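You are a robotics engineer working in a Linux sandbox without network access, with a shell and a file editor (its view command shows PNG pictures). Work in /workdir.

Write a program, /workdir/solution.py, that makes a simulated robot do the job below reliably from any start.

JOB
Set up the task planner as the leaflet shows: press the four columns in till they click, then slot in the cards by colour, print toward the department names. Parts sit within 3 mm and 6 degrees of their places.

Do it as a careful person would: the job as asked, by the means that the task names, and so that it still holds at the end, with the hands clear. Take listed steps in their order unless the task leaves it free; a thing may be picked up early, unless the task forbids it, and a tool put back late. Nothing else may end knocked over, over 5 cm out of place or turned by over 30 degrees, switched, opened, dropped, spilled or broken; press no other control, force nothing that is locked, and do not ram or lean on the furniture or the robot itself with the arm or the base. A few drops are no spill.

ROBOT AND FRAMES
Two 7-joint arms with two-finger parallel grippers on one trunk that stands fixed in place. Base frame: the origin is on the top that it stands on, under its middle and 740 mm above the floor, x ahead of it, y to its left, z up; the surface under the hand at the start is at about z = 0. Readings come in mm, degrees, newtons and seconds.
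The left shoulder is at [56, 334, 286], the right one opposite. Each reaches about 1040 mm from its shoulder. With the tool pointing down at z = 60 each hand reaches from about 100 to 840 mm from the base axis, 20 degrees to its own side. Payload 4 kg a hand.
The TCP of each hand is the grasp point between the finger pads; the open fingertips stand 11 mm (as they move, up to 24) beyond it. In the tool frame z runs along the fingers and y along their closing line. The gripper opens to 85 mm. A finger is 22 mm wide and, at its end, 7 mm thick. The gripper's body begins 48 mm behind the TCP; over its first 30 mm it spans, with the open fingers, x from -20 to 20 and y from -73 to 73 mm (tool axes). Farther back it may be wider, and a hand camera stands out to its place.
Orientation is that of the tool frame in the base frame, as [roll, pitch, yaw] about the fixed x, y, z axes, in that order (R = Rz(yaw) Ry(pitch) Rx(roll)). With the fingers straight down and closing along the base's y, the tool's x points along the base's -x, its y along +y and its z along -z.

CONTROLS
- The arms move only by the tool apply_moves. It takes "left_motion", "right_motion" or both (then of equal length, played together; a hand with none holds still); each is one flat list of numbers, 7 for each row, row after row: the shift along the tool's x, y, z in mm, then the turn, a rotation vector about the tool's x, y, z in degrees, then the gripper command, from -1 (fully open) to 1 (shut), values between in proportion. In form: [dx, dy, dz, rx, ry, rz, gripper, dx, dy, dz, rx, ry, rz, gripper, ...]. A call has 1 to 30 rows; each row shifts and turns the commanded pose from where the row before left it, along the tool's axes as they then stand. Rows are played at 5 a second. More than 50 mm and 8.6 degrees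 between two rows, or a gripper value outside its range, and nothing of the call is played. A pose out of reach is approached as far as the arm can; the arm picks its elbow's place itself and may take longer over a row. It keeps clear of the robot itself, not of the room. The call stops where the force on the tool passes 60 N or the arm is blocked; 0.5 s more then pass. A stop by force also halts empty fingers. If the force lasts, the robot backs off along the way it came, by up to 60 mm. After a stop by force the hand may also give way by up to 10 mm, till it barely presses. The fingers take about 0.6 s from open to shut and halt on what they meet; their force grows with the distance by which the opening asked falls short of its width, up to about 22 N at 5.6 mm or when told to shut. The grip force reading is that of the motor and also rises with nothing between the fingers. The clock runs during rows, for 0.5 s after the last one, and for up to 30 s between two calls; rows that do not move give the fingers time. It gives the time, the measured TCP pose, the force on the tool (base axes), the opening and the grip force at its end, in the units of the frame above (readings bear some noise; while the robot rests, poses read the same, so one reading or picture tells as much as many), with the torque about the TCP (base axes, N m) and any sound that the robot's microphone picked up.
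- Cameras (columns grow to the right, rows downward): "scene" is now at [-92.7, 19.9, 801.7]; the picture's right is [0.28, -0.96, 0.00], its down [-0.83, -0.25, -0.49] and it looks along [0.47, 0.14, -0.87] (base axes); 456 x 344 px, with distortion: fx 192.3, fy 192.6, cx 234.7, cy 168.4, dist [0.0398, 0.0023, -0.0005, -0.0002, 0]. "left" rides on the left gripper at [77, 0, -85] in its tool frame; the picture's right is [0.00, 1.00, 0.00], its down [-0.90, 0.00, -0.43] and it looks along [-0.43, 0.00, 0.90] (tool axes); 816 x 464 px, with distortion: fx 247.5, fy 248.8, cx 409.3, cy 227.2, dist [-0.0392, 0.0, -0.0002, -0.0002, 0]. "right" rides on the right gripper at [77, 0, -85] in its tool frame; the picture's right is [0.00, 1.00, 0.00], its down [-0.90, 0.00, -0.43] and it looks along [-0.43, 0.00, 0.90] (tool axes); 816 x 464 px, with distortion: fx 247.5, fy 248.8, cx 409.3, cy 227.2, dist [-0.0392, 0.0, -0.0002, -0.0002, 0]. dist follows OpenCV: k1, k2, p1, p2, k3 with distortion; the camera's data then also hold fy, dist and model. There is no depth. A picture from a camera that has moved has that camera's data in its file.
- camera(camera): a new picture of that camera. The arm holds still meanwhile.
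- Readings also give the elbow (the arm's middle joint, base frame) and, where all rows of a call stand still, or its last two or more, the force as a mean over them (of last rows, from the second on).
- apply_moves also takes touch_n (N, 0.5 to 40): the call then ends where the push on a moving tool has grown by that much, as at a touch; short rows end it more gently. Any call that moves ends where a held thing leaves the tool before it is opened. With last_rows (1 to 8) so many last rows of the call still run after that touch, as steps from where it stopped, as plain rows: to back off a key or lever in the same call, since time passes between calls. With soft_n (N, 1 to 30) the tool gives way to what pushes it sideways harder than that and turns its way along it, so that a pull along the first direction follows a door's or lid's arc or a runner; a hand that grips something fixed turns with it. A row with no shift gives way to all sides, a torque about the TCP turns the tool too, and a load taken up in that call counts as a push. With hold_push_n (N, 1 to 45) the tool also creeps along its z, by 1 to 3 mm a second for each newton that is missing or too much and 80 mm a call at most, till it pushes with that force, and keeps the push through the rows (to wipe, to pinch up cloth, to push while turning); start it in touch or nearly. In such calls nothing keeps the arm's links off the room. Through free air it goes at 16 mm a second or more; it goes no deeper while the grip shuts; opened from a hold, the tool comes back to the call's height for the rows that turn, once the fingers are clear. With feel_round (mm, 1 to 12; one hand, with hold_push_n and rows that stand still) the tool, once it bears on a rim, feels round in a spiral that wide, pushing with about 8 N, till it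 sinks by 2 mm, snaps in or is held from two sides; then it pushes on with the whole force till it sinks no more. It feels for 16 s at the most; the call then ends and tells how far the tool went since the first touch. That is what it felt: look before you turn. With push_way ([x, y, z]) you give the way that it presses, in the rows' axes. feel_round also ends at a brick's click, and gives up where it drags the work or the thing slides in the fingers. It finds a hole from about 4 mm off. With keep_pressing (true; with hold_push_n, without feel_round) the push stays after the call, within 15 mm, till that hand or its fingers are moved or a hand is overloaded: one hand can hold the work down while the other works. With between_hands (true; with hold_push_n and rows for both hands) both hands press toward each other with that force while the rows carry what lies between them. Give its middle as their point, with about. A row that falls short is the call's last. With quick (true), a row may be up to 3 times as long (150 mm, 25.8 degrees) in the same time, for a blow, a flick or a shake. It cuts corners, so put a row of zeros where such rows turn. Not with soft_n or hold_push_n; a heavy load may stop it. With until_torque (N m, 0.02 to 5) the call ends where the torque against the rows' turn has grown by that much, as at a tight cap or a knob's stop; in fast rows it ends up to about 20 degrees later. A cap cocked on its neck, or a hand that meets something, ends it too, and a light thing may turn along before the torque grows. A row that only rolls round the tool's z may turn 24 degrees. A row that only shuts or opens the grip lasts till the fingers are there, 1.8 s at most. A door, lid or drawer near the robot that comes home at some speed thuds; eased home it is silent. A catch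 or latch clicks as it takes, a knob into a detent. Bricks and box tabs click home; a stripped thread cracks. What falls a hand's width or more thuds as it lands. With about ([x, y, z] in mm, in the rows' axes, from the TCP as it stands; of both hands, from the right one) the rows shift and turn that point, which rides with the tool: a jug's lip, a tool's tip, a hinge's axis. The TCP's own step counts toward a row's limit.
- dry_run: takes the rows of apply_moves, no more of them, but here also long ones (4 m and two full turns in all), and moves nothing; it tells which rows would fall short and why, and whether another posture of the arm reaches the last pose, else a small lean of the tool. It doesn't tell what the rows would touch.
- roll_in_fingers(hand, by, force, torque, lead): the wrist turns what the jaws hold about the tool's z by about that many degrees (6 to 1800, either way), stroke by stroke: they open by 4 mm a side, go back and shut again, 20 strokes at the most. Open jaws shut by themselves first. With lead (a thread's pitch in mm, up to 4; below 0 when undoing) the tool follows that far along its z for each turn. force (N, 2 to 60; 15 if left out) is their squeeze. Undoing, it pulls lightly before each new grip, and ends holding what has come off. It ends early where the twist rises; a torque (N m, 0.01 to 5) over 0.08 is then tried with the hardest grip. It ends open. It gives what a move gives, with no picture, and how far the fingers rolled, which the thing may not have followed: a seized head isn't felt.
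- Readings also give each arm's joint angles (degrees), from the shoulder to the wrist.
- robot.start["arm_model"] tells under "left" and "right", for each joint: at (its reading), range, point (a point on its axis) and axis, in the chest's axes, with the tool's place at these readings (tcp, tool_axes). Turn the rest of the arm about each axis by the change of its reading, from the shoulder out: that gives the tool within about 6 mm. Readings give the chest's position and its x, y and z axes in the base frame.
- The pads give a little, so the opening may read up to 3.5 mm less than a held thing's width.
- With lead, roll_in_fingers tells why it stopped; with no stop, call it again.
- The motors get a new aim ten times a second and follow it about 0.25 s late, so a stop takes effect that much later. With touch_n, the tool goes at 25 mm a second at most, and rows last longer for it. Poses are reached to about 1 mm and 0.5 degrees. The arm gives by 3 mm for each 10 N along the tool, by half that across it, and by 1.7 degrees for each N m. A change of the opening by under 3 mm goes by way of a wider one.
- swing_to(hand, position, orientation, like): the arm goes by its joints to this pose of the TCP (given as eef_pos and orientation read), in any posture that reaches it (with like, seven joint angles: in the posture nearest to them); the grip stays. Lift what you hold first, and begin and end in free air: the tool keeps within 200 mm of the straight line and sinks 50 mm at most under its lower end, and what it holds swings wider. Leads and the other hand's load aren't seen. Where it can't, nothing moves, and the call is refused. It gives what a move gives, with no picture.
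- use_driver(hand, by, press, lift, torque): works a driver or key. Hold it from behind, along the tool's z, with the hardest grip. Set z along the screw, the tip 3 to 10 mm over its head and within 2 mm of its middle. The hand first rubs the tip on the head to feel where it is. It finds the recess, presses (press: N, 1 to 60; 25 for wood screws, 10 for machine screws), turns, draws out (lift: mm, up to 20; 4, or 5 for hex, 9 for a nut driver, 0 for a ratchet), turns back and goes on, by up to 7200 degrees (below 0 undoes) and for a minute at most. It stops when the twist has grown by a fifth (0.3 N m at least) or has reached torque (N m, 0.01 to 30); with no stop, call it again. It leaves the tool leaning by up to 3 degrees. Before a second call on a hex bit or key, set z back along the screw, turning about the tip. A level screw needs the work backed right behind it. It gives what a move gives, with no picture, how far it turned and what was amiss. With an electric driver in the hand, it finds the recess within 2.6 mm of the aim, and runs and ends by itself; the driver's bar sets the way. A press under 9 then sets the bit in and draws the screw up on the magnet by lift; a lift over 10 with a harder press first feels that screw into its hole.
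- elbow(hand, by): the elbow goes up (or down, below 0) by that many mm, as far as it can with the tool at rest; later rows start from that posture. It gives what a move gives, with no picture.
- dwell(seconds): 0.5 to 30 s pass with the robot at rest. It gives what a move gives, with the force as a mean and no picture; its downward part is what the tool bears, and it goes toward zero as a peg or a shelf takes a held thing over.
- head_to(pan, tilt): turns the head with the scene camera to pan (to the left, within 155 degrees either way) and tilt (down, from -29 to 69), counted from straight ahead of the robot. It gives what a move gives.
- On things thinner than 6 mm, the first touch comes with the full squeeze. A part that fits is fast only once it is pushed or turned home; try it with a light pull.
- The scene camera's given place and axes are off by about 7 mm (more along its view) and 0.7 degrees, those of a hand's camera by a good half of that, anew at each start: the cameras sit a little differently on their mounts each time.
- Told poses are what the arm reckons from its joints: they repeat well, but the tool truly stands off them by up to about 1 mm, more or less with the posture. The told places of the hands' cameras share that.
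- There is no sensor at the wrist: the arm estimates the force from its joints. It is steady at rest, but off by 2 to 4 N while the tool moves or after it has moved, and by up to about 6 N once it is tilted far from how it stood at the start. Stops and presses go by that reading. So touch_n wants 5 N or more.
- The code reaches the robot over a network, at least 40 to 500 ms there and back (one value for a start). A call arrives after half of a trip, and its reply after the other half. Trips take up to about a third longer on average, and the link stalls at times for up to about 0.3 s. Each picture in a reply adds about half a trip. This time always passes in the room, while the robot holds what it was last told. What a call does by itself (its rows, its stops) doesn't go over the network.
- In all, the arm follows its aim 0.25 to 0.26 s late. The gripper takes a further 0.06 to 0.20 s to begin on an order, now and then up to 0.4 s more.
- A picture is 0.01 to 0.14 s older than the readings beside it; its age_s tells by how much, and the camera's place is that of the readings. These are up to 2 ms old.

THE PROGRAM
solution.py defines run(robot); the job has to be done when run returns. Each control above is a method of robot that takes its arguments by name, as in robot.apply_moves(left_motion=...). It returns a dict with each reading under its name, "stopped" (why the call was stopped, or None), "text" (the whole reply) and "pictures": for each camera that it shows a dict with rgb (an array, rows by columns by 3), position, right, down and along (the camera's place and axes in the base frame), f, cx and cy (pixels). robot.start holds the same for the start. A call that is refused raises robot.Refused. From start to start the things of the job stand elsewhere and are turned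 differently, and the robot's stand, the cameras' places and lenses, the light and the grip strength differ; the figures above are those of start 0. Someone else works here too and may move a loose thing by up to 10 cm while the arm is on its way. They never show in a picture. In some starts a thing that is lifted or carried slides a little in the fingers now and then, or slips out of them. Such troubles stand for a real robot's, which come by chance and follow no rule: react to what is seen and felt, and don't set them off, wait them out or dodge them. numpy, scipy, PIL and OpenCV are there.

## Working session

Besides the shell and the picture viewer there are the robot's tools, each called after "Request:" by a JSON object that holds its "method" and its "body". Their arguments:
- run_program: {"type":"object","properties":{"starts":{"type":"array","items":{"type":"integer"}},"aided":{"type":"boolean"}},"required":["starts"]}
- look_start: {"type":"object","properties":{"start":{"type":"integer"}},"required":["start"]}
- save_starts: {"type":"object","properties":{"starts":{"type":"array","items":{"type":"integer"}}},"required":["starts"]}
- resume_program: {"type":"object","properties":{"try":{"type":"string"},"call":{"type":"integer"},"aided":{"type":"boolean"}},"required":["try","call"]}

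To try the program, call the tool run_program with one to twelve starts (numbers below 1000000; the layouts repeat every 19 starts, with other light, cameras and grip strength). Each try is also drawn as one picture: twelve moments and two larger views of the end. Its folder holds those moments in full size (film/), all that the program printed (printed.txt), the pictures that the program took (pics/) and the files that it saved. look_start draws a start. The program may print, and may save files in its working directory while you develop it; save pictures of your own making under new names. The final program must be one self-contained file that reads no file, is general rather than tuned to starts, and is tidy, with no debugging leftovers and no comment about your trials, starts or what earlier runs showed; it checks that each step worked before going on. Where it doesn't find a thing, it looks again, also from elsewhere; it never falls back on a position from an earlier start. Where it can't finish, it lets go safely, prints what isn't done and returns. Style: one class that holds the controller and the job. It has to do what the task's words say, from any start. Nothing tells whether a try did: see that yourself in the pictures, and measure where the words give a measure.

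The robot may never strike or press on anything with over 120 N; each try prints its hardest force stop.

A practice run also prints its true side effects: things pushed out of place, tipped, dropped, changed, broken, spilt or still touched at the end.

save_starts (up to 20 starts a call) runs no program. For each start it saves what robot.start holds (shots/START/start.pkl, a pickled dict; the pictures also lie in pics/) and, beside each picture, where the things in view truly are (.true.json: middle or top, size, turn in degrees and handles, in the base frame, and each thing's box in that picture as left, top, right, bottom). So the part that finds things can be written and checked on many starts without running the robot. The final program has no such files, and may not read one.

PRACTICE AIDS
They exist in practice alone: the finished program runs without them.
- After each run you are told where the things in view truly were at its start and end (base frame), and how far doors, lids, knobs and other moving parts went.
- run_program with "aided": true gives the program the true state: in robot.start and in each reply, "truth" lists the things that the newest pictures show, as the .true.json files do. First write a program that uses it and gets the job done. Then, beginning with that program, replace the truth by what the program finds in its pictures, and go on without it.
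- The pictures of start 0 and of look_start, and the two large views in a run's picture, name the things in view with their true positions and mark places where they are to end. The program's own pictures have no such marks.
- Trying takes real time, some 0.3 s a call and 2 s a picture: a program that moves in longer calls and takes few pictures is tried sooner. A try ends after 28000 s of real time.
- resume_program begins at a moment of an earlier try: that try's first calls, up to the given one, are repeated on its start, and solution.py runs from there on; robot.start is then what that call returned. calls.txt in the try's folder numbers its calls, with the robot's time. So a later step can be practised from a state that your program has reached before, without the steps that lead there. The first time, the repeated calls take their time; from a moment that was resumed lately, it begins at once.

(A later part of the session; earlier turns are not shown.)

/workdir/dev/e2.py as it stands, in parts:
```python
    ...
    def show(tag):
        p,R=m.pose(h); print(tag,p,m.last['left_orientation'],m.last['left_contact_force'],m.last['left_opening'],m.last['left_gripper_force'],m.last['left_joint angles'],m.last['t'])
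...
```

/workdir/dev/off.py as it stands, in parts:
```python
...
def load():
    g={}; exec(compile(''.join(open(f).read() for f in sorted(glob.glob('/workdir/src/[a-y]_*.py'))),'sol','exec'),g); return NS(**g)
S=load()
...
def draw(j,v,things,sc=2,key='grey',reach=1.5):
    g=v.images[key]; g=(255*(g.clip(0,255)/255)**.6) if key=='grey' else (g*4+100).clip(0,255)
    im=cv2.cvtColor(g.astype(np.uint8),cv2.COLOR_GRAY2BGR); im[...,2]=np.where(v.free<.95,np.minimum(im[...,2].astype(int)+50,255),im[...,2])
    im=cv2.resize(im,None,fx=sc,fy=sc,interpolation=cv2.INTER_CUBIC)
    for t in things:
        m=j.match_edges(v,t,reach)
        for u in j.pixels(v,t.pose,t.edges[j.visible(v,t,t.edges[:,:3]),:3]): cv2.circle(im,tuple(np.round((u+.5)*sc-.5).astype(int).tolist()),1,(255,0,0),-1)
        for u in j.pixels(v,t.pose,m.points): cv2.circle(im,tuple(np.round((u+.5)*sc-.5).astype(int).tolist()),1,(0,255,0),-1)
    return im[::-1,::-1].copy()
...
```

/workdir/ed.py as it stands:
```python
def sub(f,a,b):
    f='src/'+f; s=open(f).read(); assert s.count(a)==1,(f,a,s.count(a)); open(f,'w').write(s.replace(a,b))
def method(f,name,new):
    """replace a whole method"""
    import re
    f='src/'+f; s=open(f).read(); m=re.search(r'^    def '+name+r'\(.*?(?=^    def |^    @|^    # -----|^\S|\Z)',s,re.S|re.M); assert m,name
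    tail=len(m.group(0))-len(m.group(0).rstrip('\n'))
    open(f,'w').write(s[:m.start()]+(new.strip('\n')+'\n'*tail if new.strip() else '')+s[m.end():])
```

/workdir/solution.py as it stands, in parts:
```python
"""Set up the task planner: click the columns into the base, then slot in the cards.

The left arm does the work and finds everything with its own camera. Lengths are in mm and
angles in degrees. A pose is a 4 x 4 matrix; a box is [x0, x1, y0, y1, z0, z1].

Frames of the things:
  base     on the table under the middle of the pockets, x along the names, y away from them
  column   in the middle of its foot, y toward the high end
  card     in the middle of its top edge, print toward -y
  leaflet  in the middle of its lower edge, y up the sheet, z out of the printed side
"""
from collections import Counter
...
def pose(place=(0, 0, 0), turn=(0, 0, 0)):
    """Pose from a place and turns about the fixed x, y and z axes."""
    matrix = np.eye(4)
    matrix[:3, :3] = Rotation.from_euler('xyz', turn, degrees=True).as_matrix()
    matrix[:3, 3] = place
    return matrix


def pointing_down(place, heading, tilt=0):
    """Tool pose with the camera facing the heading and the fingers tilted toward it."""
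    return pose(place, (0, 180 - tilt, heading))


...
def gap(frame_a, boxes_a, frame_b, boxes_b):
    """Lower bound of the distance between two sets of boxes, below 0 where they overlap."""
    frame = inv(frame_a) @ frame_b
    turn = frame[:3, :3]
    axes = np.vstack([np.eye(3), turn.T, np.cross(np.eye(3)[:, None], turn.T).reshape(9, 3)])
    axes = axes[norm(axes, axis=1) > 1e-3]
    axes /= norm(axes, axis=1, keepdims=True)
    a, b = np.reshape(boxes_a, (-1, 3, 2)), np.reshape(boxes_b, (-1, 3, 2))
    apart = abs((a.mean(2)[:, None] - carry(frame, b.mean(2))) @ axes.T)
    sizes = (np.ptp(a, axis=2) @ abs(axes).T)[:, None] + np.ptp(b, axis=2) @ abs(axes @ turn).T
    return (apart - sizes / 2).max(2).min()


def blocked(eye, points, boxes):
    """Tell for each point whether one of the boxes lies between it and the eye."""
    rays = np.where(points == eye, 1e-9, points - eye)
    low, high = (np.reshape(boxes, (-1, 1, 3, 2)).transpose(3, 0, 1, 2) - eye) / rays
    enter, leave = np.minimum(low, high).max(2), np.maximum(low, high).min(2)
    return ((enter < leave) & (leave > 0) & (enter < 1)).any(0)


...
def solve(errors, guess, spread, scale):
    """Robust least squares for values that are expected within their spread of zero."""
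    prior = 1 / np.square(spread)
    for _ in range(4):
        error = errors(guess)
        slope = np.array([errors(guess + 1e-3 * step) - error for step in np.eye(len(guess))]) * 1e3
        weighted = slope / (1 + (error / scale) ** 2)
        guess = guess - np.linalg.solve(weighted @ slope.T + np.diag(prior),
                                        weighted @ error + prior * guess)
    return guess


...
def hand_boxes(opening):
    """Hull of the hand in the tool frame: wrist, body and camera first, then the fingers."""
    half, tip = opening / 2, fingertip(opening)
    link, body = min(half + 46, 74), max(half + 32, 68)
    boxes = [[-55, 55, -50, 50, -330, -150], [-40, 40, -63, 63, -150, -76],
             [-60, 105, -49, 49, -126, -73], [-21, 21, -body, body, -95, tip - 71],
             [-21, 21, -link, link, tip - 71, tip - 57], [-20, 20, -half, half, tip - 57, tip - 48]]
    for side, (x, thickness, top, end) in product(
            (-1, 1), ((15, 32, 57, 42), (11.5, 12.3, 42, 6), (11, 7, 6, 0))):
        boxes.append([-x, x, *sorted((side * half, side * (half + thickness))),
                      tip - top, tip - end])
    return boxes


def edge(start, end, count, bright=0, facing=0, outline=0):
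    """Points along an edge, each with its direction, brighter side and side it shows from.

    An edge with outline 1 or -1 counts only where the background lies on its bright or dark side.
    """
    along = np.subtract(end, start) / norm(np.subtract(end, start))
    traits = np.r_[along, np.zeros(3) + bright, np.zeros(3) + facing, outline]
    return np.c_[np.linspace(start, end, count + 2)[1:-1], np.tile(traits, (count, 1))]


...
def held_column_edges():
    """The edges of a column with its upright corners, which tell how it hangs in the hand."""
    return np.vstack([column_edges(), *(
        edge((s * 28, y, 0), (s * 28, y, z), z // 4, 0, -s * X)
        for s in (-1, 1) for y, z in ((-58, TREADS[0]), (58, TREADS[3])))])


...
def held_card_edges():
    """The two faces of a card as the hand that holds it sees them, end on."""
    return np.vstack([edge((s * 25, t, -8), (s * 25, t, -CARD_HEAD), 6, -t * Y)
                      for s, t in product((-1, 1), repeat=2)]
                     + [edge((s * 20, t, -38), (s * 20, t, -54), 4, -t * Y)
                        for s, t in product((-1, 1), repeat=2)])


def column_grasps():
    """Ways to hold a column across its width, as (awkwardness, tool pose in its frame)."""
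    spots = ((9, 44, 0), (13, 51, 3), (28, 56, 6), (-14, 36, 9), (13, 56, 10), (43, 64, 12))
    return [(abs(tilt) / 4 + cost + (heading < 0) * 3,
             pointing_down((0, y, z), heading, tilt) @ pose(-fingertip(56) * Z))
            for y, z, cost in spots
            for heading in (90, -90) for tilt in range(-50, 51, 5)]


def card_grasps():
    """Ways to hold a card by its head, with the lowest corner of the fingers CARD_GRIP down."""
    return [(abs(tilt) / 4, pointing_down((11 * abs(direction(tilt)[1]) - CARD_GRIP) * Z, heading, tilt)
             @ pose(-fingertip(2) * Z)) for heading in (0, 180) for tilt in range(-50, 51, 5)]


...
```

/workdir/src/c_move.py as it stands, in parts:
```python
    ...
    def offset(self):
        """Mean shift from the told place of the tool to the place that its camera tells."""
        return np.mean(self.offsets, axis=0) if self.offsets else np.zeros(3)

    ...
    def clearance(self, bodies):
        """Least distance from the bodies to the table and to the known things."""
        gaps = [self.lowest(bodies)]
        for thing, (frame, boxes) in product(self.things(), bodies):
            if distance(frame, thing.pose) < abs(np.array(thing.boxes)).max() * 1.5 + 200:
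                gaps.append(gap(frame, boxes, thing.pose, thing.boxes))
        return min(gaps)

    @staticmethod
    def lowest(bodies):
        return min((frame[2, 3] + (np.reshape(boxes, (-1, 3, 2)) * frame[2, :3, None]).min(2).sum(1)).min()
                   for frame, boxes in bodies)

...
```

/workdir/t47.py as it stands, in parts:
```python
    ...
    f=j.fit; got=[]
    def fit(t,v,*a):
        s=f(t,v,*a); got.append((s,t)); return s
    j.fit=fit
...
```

View /workdir/o.png

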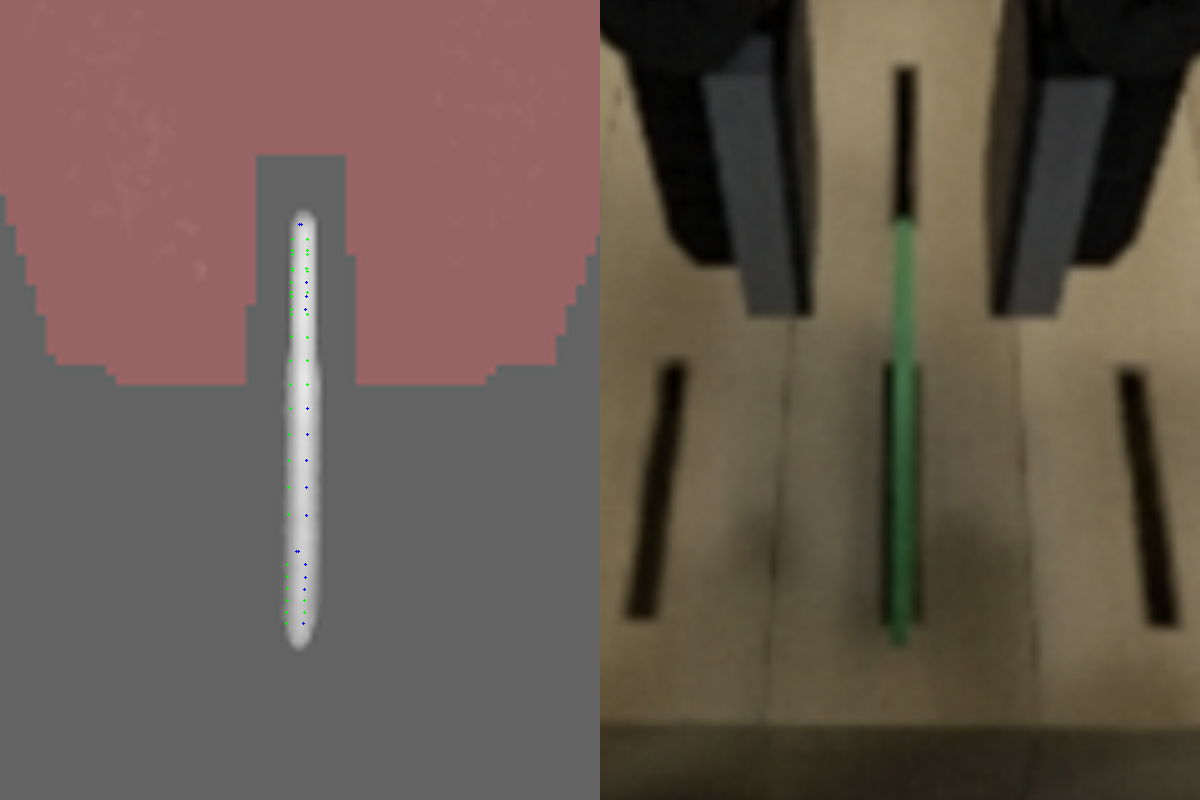

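```bash
cd /workdir && cp -r src src_v16 && cat > src/a_head.py <<'EOF'
"""Set up the task planner: click the columns into the base, then slot in the cards.

The left arm does the work and finds everything with its own camera. Lengths are in mm and
angles in degrees. A pose is a 4 x 4 matrix; a box is [x0, x1, y0, y1, z0, z1].

Frames of the things:
  base     on the table under the middle of the pockets, x along the names, y away from them
  column   in the middle of its foot, y toward the high end
  card     in the middle of its top edge, print toward -y
  leaflet  in the middle of its lower edge, y up the sheet, z out of the printed side
"""
from collections import Counter
from functools import cache
from itertools import product
from types import SimpleNamespace as Record

import cv2
import numpy as np
from numpy.linalg import inv, norm
from scipy.optimize import linear_sum_assignment
from scipy.spatial.transform import Rotation

X, Y, Z = np.eye(3)

POCKETS = (np.arange(4) - 1.5) * 72
POCKET_FLOOR = 8
POCKET_DEPTH = 8
SLOTS = (np.arange(4) - 1.5) * 29
TREADS = 42 + 14 * np.arange(4)
CARD_LENGTH = 58
CARD_HEAD = 23.5
CARD_TOP_IN_RACK = 65

BASE_BOXES = [[-147.4, 147.4, -92.8, 65.7, 0, 7.8], [-144.3, 144.3, -64.1, -59.5, 0, 15.5],
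              [-144.3, 144.3, 59.5, 64.1, 0, 15.5], [-144.3, -137.4, -59.5, 59.5, 0, 16],
              [137.4, 144.3, -59.5, 59.5, 0, 16]]
COLUMN_BOXES = [[-28, 28, y - 14.5, 58, 0, z] for y, z in zip(SLOTS, TREADS)]
CARD_BOXES = [[-x, x, -1, 1, -z, 0] for x, z in ((25, CARD_HEAD), (20, 54), (17.3, CARD_LENGTH))]
RACK_BOX = [-36, 36, -17, 17, -CARD_TOP_IN_RACK, -24]
LEAFLET_BOX = [-212, 212, 0, 310, -140, 0]
MAST_BOXES = [[-50, 50, -50, 50, 0, 110], [-120, 25, -30, 30, 110, 800]]

# What the flat things look like, as patches (x0, x1, y0, y1, brightness) painted in turn.
NAMES = ((-116, -100), (-50, -22), (9, 63), (81, 135))
BASE_PRINT = [(-160, 160, -105, 80, 1), (-147, 147, -93, 66, 0.3), (-144, 144, -90, -66, 1.1)]
NAME_PRINT = [(-159, 159, -103, -60, 1), (-147, 147, -93, -50, 0.3), (-144, 144, -90, -66, 1.1),
              *((*span, -84, -72, 0.65) for span in NAMES)]
LEAFLET_PRINT = [(-208, 208, 30, 306, 1), *((*patch, 0.4) for patch in (
    (-203, 9, 283, 302), (102, 195, 132, 143), (-202, -193, 254, 276), (-100, -88, 254, 276),
    (1, 13, 254, 276), (101, 114, 254, 276), (-201, -189, 122, 143), (-100, -88, 122, 143),
    (-193, -113, 188, 210), (-88, -10, 178, 222), (16, 89, 210, 228), (115, 187, 208, 225),
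    (-189, -114, 70, 88), (-88, -15, 63, 85), (13, 90, 60, 100), (105, 194, 50, 96)))]

# Where the leaflet's picture of the finished planner shows the card of each pocket and row.
LEAFLET_CARDS = np.array([[(18.8 + 19.8 * pocket + 1.65 * row, 77.5 - 2.15 * pocket + 8.2 * row, 0)
                           for row in range(4)] for pocket in range(4)])

# Each colour in the plane of log(red / green), log(blue / green): its least strength, its hue,
# and the inward normals of the borders that part it from the other colours.
COLOURS = {'red': (0.27, -10, (45,)), 'yellow': (0.42, -100, (-15, -135)),
           'green': (0.19, -135, (-175, -70)), 'blue': (0.13, 155, (120,))}

TRAVEL_HEIGHT = 135
CARD_GRIP = 18.5

# Shifts along the base's x and y at which a part is offered in turn till it goes in.
COLUMN_NUDGES = [(0, 0), (0, 0), (0, 1.2), (0, -1.2), (1, 0), (-1, 0), (0, 2.4), (0, -2.4)]
CARD_NUDGES = [(0, 0), (2, 0), (-2, 0), (0, 1.2), (0, -1.2),
               (0, 0), (4, 0), (-4, 0), (6, 0), (-6, 0)]


# -------------------------------------------------------------------- geometry

def pose(place=(0, 0, 0), turn=(0, 0, 0)):
    """Pose from a place and turns about the fixed x, y and z axes."""
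    matrix = np.eye(4)
    matrix[:3, :3] = Rotation.from_euler('xyz', turn, degrees=True).as_matrix()
    matrix[:3, 3] = place
    return matrix


def pointing_down(place, heading, tilt=0):
    """Tool pose with the camera facing the heading and the fingers tilted toward it."""
    return pose(place, (0, 180 - tilt, heading))


def raised(frame, height):
    return pose(height * Z) @ frame


def carry(frame, points):
    return np.asarray(points, float) @ frame[:3, :3].T + frame[:3, 3]


def direction(angle):
    return np.array([np.cos(np.radians(angle)), np.sin(np.radians(angle)), 0])


def bearing(vector):
    return np.degrees(np.arctan2(vector[1], vector[0]))


def turn_between(first, second):
    return Rotation.from_matrix(first[:3, :3].T @ second[:3, :3]).as_rotvec(degrees=True)


def distance(first, second):
    return norm(first[:3, 3] - second[:3, 3])


def grown(boxes, margin):
    return np.asarray(boxes, float) + np.array([-margin, margin] * 3)


def shifted(boxes, shift):
    return (np.asarray(boxes, float) + np.repeat(shift, 2)).tolist()


def lowest(bodies):
    """Height of the lowest corner of some bodies, each a pose with its boxes."""
    return min(frame[2, 3] + (np.reshape(box, (3, 2)) * frame[2, :3, None]).min(1).sum()
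               for frame, boxes in bodies for box in boxes)


def gap(frame_a, boxes_a, frame_b, boxes_b):
    """Lower bound of the distance between two sets of boxes, below 0 where they overlap."""
    frame = inv(frame_a) @ frame_b
    turn = frame[:3, :3]
    axes = np.vstack([np.eye(3), turn.T, np.cross(np.eye(3)[:, None], turn.T).reshape(9, 3)])
    axes = axes[norm(axes, axis=1) > 1e-3]
    axes /= norm(axes, axis=1, keepdims=True)
    a, b = np.reshape(boxes_a, (-1, 3, 2)), np.reshape(boxes_b, (-1, 3, 2))
    apart = abs((a.mean(2)[:, None] - carry(frame, b.mean(2))) @ axes.T)
    sizes = (np.ptp(a, axis=2) @ abs(axes).T)[:, None] + np.ptp(b, axis=2) @ abs(axes @ turn).T
    return (apart - sizes / 2).max(2).min()


def blocked(eye, points, boxes):
    """Tell for each point whether one of the boxes lies between it and the eye."""
    rays, hit = np.where(points == eye, 1e-9, points - eye), np.zeros(len(points), bool)
    for box in boxes:
        low, high = (np.reshape(box, (3, 2)).T - eye)[:, None] / rays
        enter, leave = np.minimum(low, high).max(1), np.maximum(low, high).min(1)
        hit |= (enter < leave) & (leave > 0) & (enter < 1)
    return hit


def solve(errors, guess, spread, scale):
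    """Robust least squares for values that are expected within their spread of zero."""
    prior = 1 / np.square(spread)
    for _ in range(4):
        error = errors(guess)
        slope = np.array([errors(guess + step) - error for step in np.eye(len(guess)) / 1e3]) * 1e3
        weighted = slope / (1 + (error / scale) ** 2)
        guess = guess - np.linalg.solve(weighted @ slope.T + np.diag(prior),
                                        weighted @ error + prior * guess)
    return guess


# -------------------------------------------------------------------- images

def sample(image, pixels):
    spots = pixels.clip(-9, 9999).astype(np.float32).reshape(len(pixels), -1, 2)
    values = cv2.remap(image, spots, None, cv2.INTER_CUBIC)
    return values.reshape(pixels.shape[:-1] + image.shape[2:])


def strength(chroma, colour):
    _, hue, borders = COLOURS[colour]
    return np.min([chroma @ direction(hue)[:2],
                   *(3 * chroma @ direction(border)[:2] for border in borders)], axis=0)


def tint(chroma, colour):
    """Above 0 where the chroma counts as the colour."""
    return strength(chroma, colour) - COLOURS[colour][0]


def brightness(view, colour, pixels):
    """Brightness of a view at some pixels, or else of one colour in it."""
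    grey = sample(view.grey, pixels)
    if colour == 'grey':
        return grey
    return 90 * strength(sample(view.chroma, pixels), colour).clip(0) * grey / view.white


def painted(patches, cell):
    """Image of a pattern of patches, of which the first is the background."""
    x0, x1, y0, y1, background = patches[0]
    xs, ys = np.arange(x0, x1, cell), np.arange(y0, y1, cell)[:, None]
    image = np.full((ys.size, xs.size), background, np.float32)
    for left, right, low, high, value in patches[1:]:
        cover = ((np.minimum(xs - left, right - xs) / cell + 0.5).clip(0, 1)
                 * (np.minimum(ys - low, high - ys) / cell + 0.5).clip(0, 1))
        image += cover * (value - image)
    return image


# -------------------------------------------------------------------- shapes

CAMERA_MOUNT = pose((77, 0, -84.4), (-25.5, 0, 90))


def fingertip(opening):
    return 24 - 13 * (max(opening, 0) / 85) ** 2.5


def hand_boxes(opening):
    """Hull of the hand in the tool frame: wrist, body and camera first, then the fingers."""
    half, tip = opening / 2, fingertip(opening)
    link, body = min(half + 46, 74), max(half + 32, 68)
    boxes = [[-55, 55, -50, 50, -330, -150], [-40, 40, -63, 63, -150, -76],
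             [-60, 105, -49, 49, -126, -73], [-21, 21, -body, body, -95, tip - 71],
             [-21, 21, -link, link, tip - 71, tip - 57], [-20, 20, -half, half, tip - 57, tip - 48]]
    for side, (x, thickness, top, end) in product(
            (-1, 1), ((15, 32, 57, 42), (11.5, 12.3, 42, 6), (11, 7, 6, 0))):
        boxes.append([-x, x, *sorted((side * half, side * (half + thickness))),
                      tip - top, tip - end])
    return boxes


def edge(start, end, count, bright=0, facing=0, outline=0):
    """Points along an edge, each with its direction, brighter side and side it shows from.

    An edge with outline 1 or -1 counts only where the background lies on its bright or dark side.
    """
    along = np.subtract(end, start) / norm(np.subtract(end, start))
    traits = np.r_[along, np.zeros(3) + bright, np.zeros(3) + facing, outline]
    return np.c_[np.linspace(start, end, count + 2)[1:-1], np.tile(traits, (count, 1))]


def base_edges():
    edges = [edge((-144.2, -90, 9.5), (144.2, -90, 9.5), 50, Y),
             edge((-144.2, -65.6, 9.5), (144.2, -65.6, 9.5), 50, -Y),
             edge((-144.3, -64.1, 15.5), (144.3, -64.1, 15.5), 40, -Y, Y),
             edge((-144.3, 64.1, 15.5), (144.3, 64.1, 15.5), 50, Y, -Y, 1),
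             edge((-147.4, -92.8, 9.9), (147.4, -92.8, 9.9), 40, -Y, Y, 1),
             edge((-147.4, 65.7, 9.9), (147.4, 65.7, 9.9), 40, Y, -Y, 1)]
    for s in (-1, 1):
        edges += [edge((s * 144.2, -90, 9.5), (s * 144.2, -65.6, 9.5), 8, -s * X),
                  edge((s * 144.3, -59.5, 16), (s * 144.3, 59.5, 16), 25, s * X, -s * X, 1),
                  edge((s * 147.4, -92.8, 9.9), (s * 147.4, 65.7, 9.9), 30, s * X, -s * X, 1)]
        for middle in POCKETS:
            x, y = middle + s * 29.35, s * 59.5
            edges += [edge((x, -59.5, 16), (x, 59.5, 16), 20, s * X, -s * X),
                      edge((middle - 29.35, y, 15.5), (middle + 29.35, y, 15.5), 10, s * Y, -s * Y)]
    return np.vstack(edges)


def column_edges():
    edges = [edge((-28, 58, TREADS[3]), (28, 58, TREADS[3]), 12, -Y, Y)]
    for y, z in zip(SLOTS, TREADS):
        edges.append(edge((-28, y - 14.5, z), (28, y - 14.5, z), 12, Y, -Y))
        for s in (-1, 1):
            side = (s * 28, y - 14.5, z), (s * 28, y + 14.5, z)
            edges += [edge(*side, 6, -s * X, s * X), edge(*side, 6, 0, -s * X),
                      edge((-20, y + s * 1.85, z - 0.7), (20, y + s * 1.85, z - 0.7), 12, s * Y),
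                      edge((s * 20.7, y - 0.3, z - 0.7), (s * 20.7, y + 0.3, z - 0.7), 2, s * X)]
    for s in (-1, 1):
        edges += [edge((s * 28, -58, 0), (s * 28, 58, 0), 12, 0, s * X),
                  edge((-28, s * 58, 0), (28, s * 58, 0), 8, 0, s * Y)]
    return np.vstack(edges)


def held_column_edges():
    """The edges of a column with its upright corners, which tell how it hangs in the hand."""
    return np.vstack([column_edges(), *(
        edge((s * 28, y, 0), (s * 28, y, z), z // 4, 0, -s * X)
        for s in (-1, 1) for y, z in ((-58, TREADS[0]), (58, TREADS[3])))])


def card_edges():
    edges = []
    for s in (-1, 1):
        edges += [edge((-24, s, 0), (24, s, 0), 12, -s * Y - Z, 0, -1),
                  edge((s * 25, -0.3, 0), (s * 25, 0.3, 0), 2, -s * X - Z, 0, -1),
                  *(edge((s * 25, t, 0), (s * 25, t, -19), 6, -s * X - t * Y, 0, -1)
                    for t in (-1, 1))]
    return np.vstack(edges)


def held_card_edges():
    """The two faces of a card as the hand that holds it sees them, end on."""
    return np.vstack([edge((s * x, t, -top), (s * x, t, -end), count, -t * Y)
                      for x, top, end, count in ((25, 8, CARD_HEAD, 6), (20, 38, 54, 4))
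                      for s, t in product((-1, 1), repeat=2)])


def card_at(frame, colour):
    return Record(pose=frame, colour=colour, boxes=CARD_BOXES, edges=card_edges(), width=2)


def askew_card(seat, colour, side):
    """A card that has dropped into a slot with only one corner."""
    card = card_at(seat @ pose((7 * side, 0, -11), (0, 42 * side, 0)) @ pose(CARD_LENGTH / 2 * Z),
                   colour)
    card.edges = np.vstack([card.edges, *(
        edge((s * 20, t, -28), (s * 20, t, -54), 6, -s * X - t * Y, 0, -1)
        for s, t in product((-1, 1), repeat=2))])
    return card


def column_grasps():
    """Ways to hold a column across its width, as (awkwardness, tool pose in its frame)."""
    spots = ((9, 44, 0), (13, 51, 3), (28, 56, 6), (-14, 36, 9), (13, 56, 10), (43, 64, 12))
    return [(abs(tilt) / 4 + cost + (heading < 0) * 3,
             pointing_down((0, y, z), heading, tilt) @ pose(-fingertip(56) * Z))
            for (y, z, cost), heading, tilt in product(spots, (90, -90), range(-50, 51, 5))]


def card_grasps():
    """Ways to hold a card by its head, with the lowest corner of the fingers CARD_GRIP down."""
    return [(abs(tilt) / 4,
             pointing_down((11 * abs(direction(tilt)[1]) - CARD_GRIP) * Z, heading, tilt)
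             @ pose(-fingertip(2) * Z)) for heading, tilt in product((0, 180), range(-50, 51, 5))]


def column_seat(pocket):
    return pose((POCKETS[pocket], 0, POCKET_FLOOR))


def card_seat(pocket, row):
    return column_seat(pocket) @ pose((0, SLOTS[row], TREADS[row] + CARD_HEAD))
EOF
cat > src/b_see.py <<'EOF'


class PlannerJob:
    """Controller of the left arm, and the job that it does."""

    def __init__(self, robot):
        self.robot = robot
        self.reading = robot.start
        self.mount = CAMERA_MOUNT
        self.offsets = []
        self.aim = self.tool()
        self.opening = 85
        self.load = None
        self.clicks = 0

        arm = robot.start['arm_model']['left']
        points = np.array(arm['point']) @ robot.start['chest axes'] + robot.start['chest position']
        self.shoulder = np.r_[points[0, :2], points[1, 2]]
        self.links = norm(np.diff([*points[1::2], self.aim[:3, 3]], axis=0), axis=1)
        self.limits = np.array(arm['range'])[:, 1]
        self.fixtures = [Record(pose=pose(), boxes=MAST_BOXES), *(
            Record(pose=pose(self.shoulder, (0, 0, angle)), boxes=[[-48, 48, -20, 20, -300, 50]])
            for angle in (0, 45, 90, 135))]

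        self.planner = None
        self.leaflet = None
        self.columns = []
        self.cards = []
        self.rack = []
        self.front = np.zeros(3)
        self.pattern = {}
        self.filled = []
        self.slotted = []
        self.not_home = []

    def things(self):
        """Everything whose place is known and that is not in the hand."""
        found = [self.planner, self.leaflet, *self.columns, *self.cards, *self.rack, *self.fixtures]
        lifted = self.load and self.load.thing
        return [thing for thing in found if thing and thing is not lifted]

    def open_slots(self):
        """The slots that still want a card, from the top row down."""
        return sorted(set(self.pattern) - set(self.slotted), key=lambda slot: (-slot[1], slot[0]))

    # ---------------------------------------------------------------- pictures

    def look(self):
        """Take a picture; return it undistorted, as brightness and white-balanced chroma."""
        picture = self.robot.camera(camera='left')['pictures']['left']
        lens = np.array([[picture['f'], 0, picture['cx']], [0, picture['fy'], picture['cy']], Z])
        height, width = picture['rgb'].shape[:2]
        source = cv2.initUndistortRectifyMap(lens, np.array(picture['dist']), None, lens,
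                                             (width, height), cv2.CV_32FC2)[0]
        rgb = cv2.remap(picture['rgb'].astype(np.float32), source, None, cv2.INTER_CUBIC)
        rgb = cv2.GaussianBlur(rgb, (0, 0), 0.6).clip(0) + 4
        grey, chroma = rgb.mean(2), np.log(rgb[..., ::2] / rgb[..., 1:2])
        neutral = (grey >= np.percentile(grey, 60)) & (abs(chroma).max(2) < 0.25)
        chroma -= np.median(chroma[neutral], axis=0)

        columns, rows = np.meshgrid(np.arange(1.5, width, 4), np.arange(1.5, height, 4))
        rays = np.c_[columns.flat, rows.flat, np.ones(rows.size)] @ inv(lens).T
        fingers = grown(hand_boxes(self.reading['left_opening'])[3:], 3)
        covered = blocked(self.mount[:3, 3], carry(self.mount, 300 * rays), fingers)
        inside = np.uint8(((source > 3) & (source < (width - 4, height - 4))).all(2))
        free = inside * cv2.resize(np.uint8(~covered).reshape(rows.shape), (width, height))

        camera = pose(picture['position'])
        camera[:3, :3] = Rotation.from_matrix(
            np.c_[picture['right'], picture['down'], picture['along']]).as_matrix()
        tool = camera @ inv(CAMERA_MOUNT)
        before = self.offset()
        self.offsets.append(tool[:3, 3] - self.reading['left_eef_pos'])
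        self.aim = pose(self.offset() - before) @ self.aim
        return Record(grey=grey, chroma=chroma, white=np.median(grey[neutral]), inside=inside,
                      free=free, lens=lens, tool=tool,
                      hand=Record(pose=tool, boxes=grown(fingers, 0.8)))

    def eye(self, view, frame):
        return (inv(frame) @ view.tool @ self.mount)[:3, 3]

    def projection(self, view, frame):
        return view.lens @ (inv(view.tool @ self.mount) @ frame)[:3]

    def pixels(self, view, frame, points):
        scaled = carry(self.projection(view, frame), points)
        return scaled[..., :2] / np.maximum(scaled[..., 2:], 1e-3)

    def visible(self, view, thing, points):
        seen = sample(view.inside, self.pixels(view, thing.pose, points)) > 0
        others = [other for other in self.things() + [self.load] if other and other is not thing]
        for other in [thing, view.hand, *others]:
            seen &= ~blocked(self.eye(view, other.pose),
                             carry(inv(other.pose) @ thing.pose, points), grown(other.boxes, -0.8))
        return seen

    def rectify(self, view, image, frame, area, cell):
        """Lay an image on the xy plane of a frame; return it and how well each cell is seen."""
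        xs, ys = np.arange(*area[:2], cell), np.arange(*area[2:], cell)[:, None]
        plane = self.projection(view, frame)[:, [0, 1, 3]]
        warp = plane @ [[cell, 0, area[0]], [0, cell, area[2]], Z]
        flat, free = (cv2.warpPerspective(layer, warp, (xs.size, ys.size),
                                          flags=cv2.WARP_INVERSE_MAP | cv2.INTER_LINEAR)
                      for layer in (image, view.free))
        ahead = plane[2, 0] * xs + plane[2, 1] * ys + plane[2, 2] > 0
        x, y, z = self.eye(view, frame)
        steep = max(z, 0) ** 2 / ((xs - x) ** 2 + (ys - y) ** 2 + z ** 2)
        return flat, free * ahead * steep ** 3

    def find_print(self, views, frames, patches, reach, cell):
        """Find a pattern of patches in the plane of one of the frames; return score and pose."""
        template, (x0, x1, y0, y1, _) = painted(patches, cell), patches[0]
        images = [cv2.GaussianBlur(view.grey, (0, 0), cell / 3) for view in views]
        area = (x0 - reach[0], x1 + reach[0], y0 - reach[1], y1 + reach[1])
        best = (-1, None)
        for frame in frames:
            flats, weights = map(np.array, zip(*(self.rectify(view, image, frame, area, cell)
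                                                 for view, image in zip(views, images))))
            usual = (flats * weights).sum() / (weights.sum() + 1e-9)
            mosaic = ((flats * weights).sum(0) + 1e-3 * usual) / (weights.sum(0) + 1e-3)
            mosaic[::2, ::2] += 10  # a fine grain, so that blank areas match nothing
            scores = cv2.matchTemplate(mosaic.astype(np.float32), template, cv2.TM_CCOEFF_NORMED)
            _, score, _, spot = cv2.minMaxLoc(scores)
            if score > best[0]:
                best = score, frame @ pose([*(np.multiply(spot, cell) - reach), 0])
        return best

    def shown_edges(self, view, thing):
        """Return place, direction and brighter side of the edge points that a view can show."""
        points, along, bright, facing, outline = np.split(thing.edges, [3, 6, 9, 12], axis=1)
        eye = self.eye(view, thing.pose)
        shows = ((eye - points) * facing).sum(1) > 0.12 * norm(eye - points, axis=1)
        shows |= ~facing.any(1)
        beyond = eye + 3 * (points + 0.5 * outline * bright + 0.05 * Z - eye)
        shows &= ~(outline.any(1) & blocked(eye, beyond, thing.boxes))
        shows &= self.visible(view, thing, points)
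        return points[shows], along[shows], bright[shows]

    def match_edges(self, view, thing, reach):
        """Look for the edges of a thing within reach pixels of where they are expected."""
        points, along, bright = self.shown_edges(view, thing)
        spots = self.pixels(view, thing.pose, points)
        if not len(spots):
            return Record(view=view, points=points, spots=spots, normals=spots, tried=0)
        tangents, brighter = (self.pixels(view, thing.pose, points + way) - spots
                              for way in (along, bright))
        tangents /= norm(tangents, axis=1, keepdims=True) + 1e-9
        normals = tangents[:, ::-1] * (-1, 1)
        signs = np.sign((brighter * normals).sum(1, keepdims=True))
        steps = np.arange(-reach - 1, reach + 1.1, 0.5)
        lines = spots[:, None] + steps[:, None] * normals[:, None]
        profile = np.mean([brightness(view, thing.colour, lines + side * tangents[:, None])
                           for side in (-1.5, -0.5, 0.5, 1.5)], axis=0)
        slope = profile[:, 2:] - profile[:, :-2]
        slope = np.where(bright.any(1, keepdims=True), slope * signs, abs(slope))
        before, here, after, steps = slope[:, :-2], slope[:, 1:-1], slope[:, 2:], steps[2:-2]
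        merit = here * ((here > before) & (here >= after)) * (1 - 0.5 * (steps / reach) ** 2)
        found = merit.max(1) > 1.5
        peak = np.flatnonzero(found), merit.argmax(1)[found]
        places = steps[peak[1]] + 0.25 * (before - after)[peak] / (before - 2 * here + after)[peak]
        return Record(view=view, points=points[found], tried=len(points),
                      spots=spots[found] + places[:, None] * normals[found],
                      normals=normals[found] * np.minimum(here[peak] / 8, 1)[:, None])

    def misfit(self, matches, frame):
        return np.concatenate([((self.pixels(match.view, frame, match.points) - match.spots)
                                * match.normals).sum(1) for match in matches])

    def fit(self, thing, views, spread, reaches=(4, 3, 2, 1.5), slack=0.6):
        """Move a thing onto its edges in the views; return the share within slack pixels."""
        start, change = thing.pose, np.zeros(6)
        for reach in reaches:
            matches = [self.match_edges(view, thing, reach) for view in views]
            change = solve(lambda x: self.misfit(matches, start @ pose(x[:3], x[3:])),
                           change, spread, max(0.3, reach / 6))
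            thing.pose = start @ pose(change[:3], change[3:])
        agreeing = (abs(self.misfit(matches, thing.pose)) < slack).sum()
        return agreeing / max(sum(match.tried for match in matches), min(len(thing.edges) / 8, 60))

    # ---------------------------------------------------------------- finding things

    def find_base(self, views):
        """Find the base by its name strip: anywhere at first, later near its last place."""
        if self.filled:
            frame, reach, turns = raised(self.planner.pose, 10), 150, range(-45, 46, 3)
        else:
            x, y = np.mean([view.tool[:2, 3] for view in views], axis=0)
            frames = [pose((x, y, 10), (0, 0, yaw)) for yaw in range(0, 360, 10)]
            _, frame = self.find_print(views, frames, BASE_PRINT, (600, 600), 6)
            reach, turns = 21, [*range(-8, 9, 2), *range(172, 189, 2)]
        score, frame = self.find_print(views, [frame @ pose(turn=(0, 0, yaw)) for yaw in turns],
                                       NAME_PRINT, (reach, reach), 3)
        if score < 0.55:
            return False
        if not self.planner:
            self.planner = Record(boxes=list(BASE_BOXES), edges=base_edges(), colour='grey')
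        self.planner.pose = raised(frame, -10)
        nearest = min(views, key=lambda view: distance(view.tool, frame))
        return self.fit(self.planner, [nearest], (8, 8, 2, 0.2, 0.2, 3), (8, 5, 3, 2)) > 0.6

    def calibrate(self, views):
        """Find how the camera truly sits on the hand from views of the base from all sides."""
        base, start, matches = self.planner, self.planner.pose, []
        for view in views:
            base.pose = start
            if self.fit(base, [view], (8, 8, 5, 0.5, 0.5, 2), (12, 8, 5, 3, 2)) > 0.5:
                matches.append(self.match_edges(view, base, 2))
        if len(matches) < 4:
            return False

        def errors(x):
            self.mount = CAMERA_MOUNT @ pose(x[:3], x[3:6])
            base.pose = pose((*start[:2, 3] + x[6:8], 0), (0, 0, bearing(start[:, 0]) + x[8]))
            return self.misfit(matches, base.pose)

        values = np.zeros(9)
        for scale in (10, 2, 0.5, 0.3):
            values = solve(errors, values, (4, 4, 4, 0.5, 0.5, 0.5, 20, 20, 10), scale)
            errors(values)
            if scale < 1:
                matches = [self.match_edges(match.view, base, 1.5) for match in matches]
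        return self.fit(base, views, (1, 1, 0.1, 0.01, 0.01, 0.5), (1.5,)) > 0.6

    def find_leaflet(self, views):
        """Find the leaning leaflet by the layout of its pictures."""
        sheet = pose(turn=(60, 0, -90))
        stands = [pose((x, self.planner.pose[1, 3], 0), (0, 0, yaw))
                  for x, yaw in product(range(340, 680, 20), range(-30, 31, 6))]
        views = sorted(views, key=lambda view: distance(view.tool, self.planner.pose))[:4]
        for reach, cell in ((320, 8), (20, 4), (8, 2)):
            score, frame = self.find_print(views, [stand @ sheet for stand in stands],
                                           LEAFLET_PRINT, (reach, 0), cell)
            stands = [frame @ inv(sheet) @ pose((0.75 * cell * x, 0, 0), (0, 0, 0.25 * cell * yaw))
                      for x, yaw in product(range(-2, 3), repeat=2)]
        if score > 0.4:
            self.leaflet = Record(pose=frame, boxes=[LEAFLET_BOX])
        return score > 0.4

    def read_leaflet(self, view):
        """Read the colour for each slot from the picture of the finished planner."""
        readings = []
        for x, y in product(range(-8, 9), repeat=2):
            points = LEAFLET_CARDS[:, :, None] + [(x + side, y, 0) for side in (-4, -2, 0, 2, 4)]
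            chroma = sample(view.chroma, self.pixels(view, self.leaflet.pose, points))
            readings.append(np.dstack([tint(chroma, colour).clip(-0.1, 0.1).mean(2)
                                       for colour in COLOURS]))
        tints = max(readings, key=lambda reading: reading.max(2).sum())
        self.pattern = {slot: list(COLOURS)[tints[slot].argmax()]
                        for slot in np.ndindex(4, 4) if tints[slot].max() > -0.02}

    def spot_cards(self, views):
        """Return the upright cards that show as a coloured line at two heights in the rack."""
        area, cell, cards = (70, 700, -500, 900), 1.25, []
        votes, total = Counter(), 0.02
        for view in views:
            (low, seen_low), (high, seen_high) = (
                self.rectify(view, view.chroma, pose((CARD_TOP_IN_RACK - depth) * Z), area, cell)
                for depth in (12, 3))
            weight = np.minimum(seen_low, seen_high)
            total += weight
            for colour in COLOURS:
                votes[colour] += weight * (tint(low, colour) > 0) * (tint(high, colour) > 0)
        for colour in COLOURS:
            lines = cv2.dilate(np.uint8(votes[colour] > 0.5 * total), np.ones((3, 3)))
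            for contour in cv2.findContours(lines, cv2.RETR_EXTERNAL, cv2.CHAIN_APPROX_SIMPLE)[0]:
                middle, (length, width), yaw = cv2.minAreaRect(contour)
                if length < width:
                    length, width, yaw = width, length, yaw + 90
                if 34 < length * cell < 62 and width * cell < 16:
                    place = *(np.multiply(middle, cell) + area[::2]), CARD_TOP_IN_RACK
                    cards.append(card_at(pose(place, (0, 0, yaw)), colour))
        return [card for card in cards if all(
            gap(card.pose, CARD_BOXES, other.pose, other.boxes) > 3
            for other in (self.planner, self.leaflet))]

    def ink(self, card, views, side):
        """Tell how strongly the brightness varies along the middle of one face of a card."""
        xs = np.arange(-20, 20.1)
        points = np.array([[(x, side, z) for x in xs] for z in (-14, -11.5, -9)])
        amounts, weights = [], []
        for view in views:
            eye = self.eye(view, card.pose)
            slant = side * eye[1] / norm(eye)
            if slant > 0.25 and self.visible(view, card, points[0]).all():
                lines = np.log(sample(view.grey, self.pixels(view, card.pose, points)).clip(1)).T
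                amounts.append((lines - np.vander(xs, 3) @ np.polyfit(xs, lines, 2)).std())
                weights.append((slant / norm(eye)) ** 2)
        return np.average(amounts, weights=weights) if amounts else np.nan

    def fit_askew(self, card, views):
        """Fit a card that is guessed to be askew; its share counts less than an upright one's."""
        return self.fit(card, views, (4, 3, 4, 6, 6, 3), (8, 5, 3, 2, 1.5), slack=1) - 0.25

    def find_cards(self, views):
        """Find the cards in the rack, upright or askew, and the side on which each is printed."""
        self.cards = self.spot_cards(views)
        fits = [(self.fit(card, views, (4, 4, 0.5, 0.1, 0.1, 4), slack=1), card)
                for card in self.cards]
        for place, side in product(self.rack, (-1, 1)):
            card = askew_card(place.pose, place.colour, side)
            fits.append((self.fit_askew(card, views), card))
        self.cards = []
        for share, card in sorted(fits, key=lambda fit: -fit[0]):
            if share > 0.35 and all(gap(card.pose, CARD_BOXES[1], other.pose, CARD_BOXES[1]) > 2
                                    for other in self.cards):
                self.cards.append(card)
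        fronts = [np.nan_to_num(self.ink(card, views, 1) - self.ink(card, views, -1))
                  * card.pose[:3, 1] for card in self.cards]
        if self.pattern and self.cards:
            self.front = (self.front + np.mean(fronts, axis=0)) / 2
        for card, front in zip(self.cards, fronts):
            if (front + self.front) @ card.pose[:3, 1] > 0:
                card.pose = card.pose @ pose(turn=(0, 0, 180))
            known = any(distance(card.pose, place.pose) < 12 for place in self.rack)
            if card.pose[2, 2] > 0.99 and not known:
                self.rack.append(Record(pose=card.pose, colour=card.colour, boxes=[RACK_BOX]))

    def find_rack(self, views):
        self.find_cards(views)
        return len(self.cards) > 5

    def dark_lines(self, view):
        """Return the ends of the thin dark lines in a view, as rays from the camera."""
        around = cv2.morphologyEx(view.grey, cv2.MORPH_CLOSE,
                                  cv2.getStructuringElement(cv2.MORPH_ELLIPSE, (11, 11)))
        darkness, ends = (around - view.grey) / (around + 6) * view.free, []
        for level in (0.2, 0.35):
            for contour in cv2.findContours(np.uint8(darkness > level), cv2.RETR_LIST,
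                                            cv2.CHAIN_APPROX_NONE)[0]:
                if 20 < len(contour) < 260:
                    points = contour[:, 0] - contour.mean((0, 1))
                    _, extent, (along, _) = np.linalg.svd(points, full_matrices=False)
                    if extent[0] > 3.5 * extent[1]:
                        ends.append([(*contour.mean((0, 1)) + along * reach, 1)
                                     for reach in np.sort(points @ along)[[0, -1]]])
        return np.reshape(ends, (-1, 2, 3)) @ inv(self.projection(view, pose())[:, :3]).T

    def slot_contrast(self, view, frame):
        """Tell how dark the four slots of a column at a frame look; NaN for hidden ones."""
        points = np.array([[[(x, y + side, z) for side in (-6, -2.4, -1.2, 0, 1.2, 2.4, 6)]
                            for x in (-16, -8, 0, 8, 16)] for y, z in zip(SLOTS, TREADS)])
        spots, eye = self.pixels(view, frame, points), self.eye(view, frame)
        grey = sample(view.grey, spots).mean(1)
        tread = grey[:, [0, -1]].min(1)
        corners, sight = points[:, ::4, ::6].reshape(-1, 3), eye - points[:, 2, 3]
        seen = sample(view.free, spots[:, ::4, ::6]).all((1, 2))
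        seen &= ~blocked(eye, corners + 0.2 * Z, COLUMN_BOXES).reshape(4, 4).any(1)
        seen &= sight[:, 2] > 0.6 * norm(sight, axis=1)
        return np.where(seen, (tread - grey[:, 1:-1].min(1)) / (abs(tread) + 6), np.nan)

    def spot_columns(self, view):
        """Yield the poses at which a dark line of a view could be one of a column's four slots."""
        eye, rays = self.eye(view, pose()), self.dark_lines(view)
        rays = rays[(rays[..., 2] < -0.4).all(1)]
        for (y, z), flip in product(zip(SLOTS, TREADS), (0, 180)):
            for first, last in eye + rays * (z + 4 - eye[2]) / rays[..., 2:]:
                if abs(norm(last - first) - 41) < 8:
                    slot = pose((first + last) / 2, (0, 0, bearing(last - first) + flip))
                    contrast = self.slot_contrast(view, slot @ pose((0, -y, -z)))
                    if (contrast > 0.15).sum() >= 3 and not (contrast < 0.05).any():
                        yield slot @ pose((0, -y, -z))

    def find_columns(self, views):
        """Find the loose columns; tell whether they make four with those in the base."""
        self.columns, guesses = [], []
        for view in views:
            for frame in self.spot_columns(view):
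                contrast = np.array([self.slot_contrast(other, frame) for other in views])
                guesses.append((np.nansum(contrast.clip(0, 0.3) - 0.1), frame, view))
        for _, frame, view in sorted(guesses, key=lambda guess: -guess[0]):
            if all(gap(frame, COLUMN_BOXES, other.pose, other.boxes) > -6
                   for other in self.things()):
                column = Record(pose=frame, colour='grey', boxes=COLUMN_BOXES,
                                edges=column_edges(), width=56)
                near = sorted(views, key=lambda other: norm(self.eye(other, frame)))[:3]
                self.fit(column, near, (6, 6, 3, 2, 2, 4), (5, 3, 2, 1.5))
                if self.fit(column, [view], (2, 2, 1, 1, 1, 1)) > 0.75:
                    self.columns.append(column)
        return len(self.columns) + len(self.filled) == 4
EOF
cat > e1.py <<'EOF'
from ed import *
import re
s=open('src/c_move.py').read()
s=re.sub(r"    @staticmethod\n    def lowest.*?\n\n","",s,flags=re.S).replace('self.lowest(','lowest(')
open('src/c_move.py','w').write(s)
s=open('dev/off.py').read()
s=s.replace("g=v.images[key];","g=v.grey if key=='grey' else 90*S.strength(v.chroma,key).clip(0)*v.grey/v.white;")
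open('dev/off.py','w').write(s)
EOF
python3 e1.py; sed -i 's/def fit(t,v,\*a):/def fit(t,v,*a,**k):/; s/s=f(t,v,\*a); got/s=f(t,v,*a,**k); got/' t47.py; python3 t47.py 2>&1 | sed 's/np.float64//g'
```

```text
014_start0 15 true min 0.69 false [] | True 8 1.8s [0.91, 1.0, 0.94, 0.93, 0.89, 0.97, 0.97, 0.97] false max 0.00 [[0.5, 0.2], [1.0, 0.1], [0.4, 0.3], [0.8, 0.1]]
014_start1 15 true min 0.66 false [] | True 8 1.9s [0.75, 0.91, 0.9, 0.98, 0.87, 0.99, 0.95, 0.96] false max 0.00 [[0.5, 0.2], [2.2, 0.2], [1.2, 0.8], [0.4, 0.1]]
014_start2 15 true min 0.55 false [(0.06)] | True 8 1.2s [0.95, 0.98, 0.96, 0.97, 0.98, 0.98, 0.91, 0.97] false max 0.00 [[1.3, 0.5], [0.4, 0.2], [0.4, 0.3], [0.7, 0.3]]
014_start3 15 true min 0.69 false [(0.04)] | True 8 1.8s [0.8, 0.98, 0.73, 0.82, 0.87, 0.99, 0.91, 1.0] false max 0.00 [[2.2, 0.2], [0.5, 2.4], [1.0, 0.3], [1.0, 0.4]]
014_start4 15 true min 0.63 false [(0.04)] | False 8 1.2s [0.86, 0.98, 0.98, 0.98, 0.98, 0.98] false max 0.43 [[1.2, 0.3], [0.3, 0.1], [0.2, 0.3]]
014_start5 15 true min 0.59 false [] | True 8 1.7s [0.67, 0.97, 0.98, 0.98, 0.98, 0.97, 0.91, 0.95] false max 0.00 [[1.7, 1.6], [0.5, 0.3], [0.4, 0.4], [0.3, 0.0]]
015_start13 15 true min 0.56 false [] | True 8 1.8s [0.91, 0.99, 0.85, 0.97, 0.94, 0.95, 0.97, 0.96] false max 0.00 [[0.3, 0.1], [0.7, 0.3], [0.6, 0.2], [0.4, 0.3]]
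015_start15 15 true min 0.79 false [(0.16), (0.03)] | False 6 1.5s [0.78, 0.97, 0.97, 0.98, 0.98, 0.97] false max 0.00 [[0.5, 0.3], [0.2, 0.3], [0.1, 0.1]]
015_start4 15 true min 0.67 false [(0.12)] | False 8 1.4s [0.9, 0.99, 0.98, 0.98, 0.97, 0.99] false max 0.43 [[1.0, 0.2], [0.3, 0.1], [0.3, 0.2]]
015_start5 15 true min 0.71 false [] | True 8 1.9s [0.7, 0.97, 0.98, 0.98, 0.96, 0.95, 0.97, 0.99] false max 0.00 [[2.1, 1.7], [0.4, 0.0], [0.9, 0.6], [0.6, 0.2]]
016_start10 15 true min 0.77 false [] | False 6 1.6s [0.94, 0.95, 0.98, 0.99, 0.92, 0.94] false max 0.00 [[0.3, 0.3], [0.2, 0.1], [0.3, 0.1]]
016_start11 15 true min 0.56 false [] | True 8 1.7s [0.81, 0.99, 0.99, 0.99, 0.97, 0.99, 0.98, 0.98] false max 0.00 [[1.5, 0.2], [0.4, 0.1], [0.7, 0.4], [0.4, 0.2]]
016_start12 15 true min 0.73 false [] | True 8 1.3s [0.87, 0.97, 0.9, 0.97, 0.95, 0.97, 0.98, 0.99] false max 0.00 [[0.5, 0.3], [0.4, 0.1], [0.2, 0.1], [0.4, 0.1]]
016_start14 15 true min 0.59 false [(0.09)] | True 8 1.4s [0.91, 1.0, 0.75, 1.0, 0.96, 0.99, 0.96, 0.97] false max 0.00 [[0.4, 0.3], [0.5, 0.2], [0.4, 0.2], [0.3, 0.1]]
016_start16 15 true min 0.65 false [(0.19)] | True 12 1.9s [0.87, 0.97, 0.99, 1.0, 0.53, 0.99, 0.95, 0.96] false max 0.28 [[1.0, 0.3], [0.1, 0.1], [105.1, 94.7], [0.8, 0.7]]
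016_start18 15 true min 0.56 false [] | True 8 1.6s [0.79, 1.0, 0.93, 0.99, 0.98, 0.98, 0.95, 0.97] false max 0.00 [[1.3, 0.4], [0.8, 0.2], [0.5, 0.6], [0.3, 0.1]]
016_start6 15 true min 0.61 false [(0.1)] | True 8 1.7s [0.84, 0.99, 0.96, 0.98, 0.66, 0.99, 0.91, 0.97] false max 0.00 [[1.0, 0.6], [0.2, 0.1], [1.6, 0.5], [1.0, 0.2]]
016_start7 15 true min 0.62 false [(0.08)] | True 10 1.8s [0.87, 0.97, 0.81, 0.95, 0.95, 0.93, 0.89, 0.96] false max 0.39 [[0.4, 0.1], [1.1, 0.3], [0.2, 0.2], [0.3, 0.2]]
016_start8 15 true min 0.62 false [(0.08)] | True 8 1.7s [0.97, 1.0, 0.98, 0.99, 0.97, 0.97, 0.88, 0.98] false max 0.00 [[0.5, 0.3], [0.3, 0.1], [0.1, 0.2], [0.2, 0.1]]
016_start9 15 true min 0.61 false [(0.1)] | True 8 1.6s [0.98, 0.98, 0.86, 0.99, 0.83, 0.97, 0.98, 0.99] false max 0.00 [[0.3, 0.2], [0.0, 0.1], [0.3, 0.2], [0.2, 0.2]]
```

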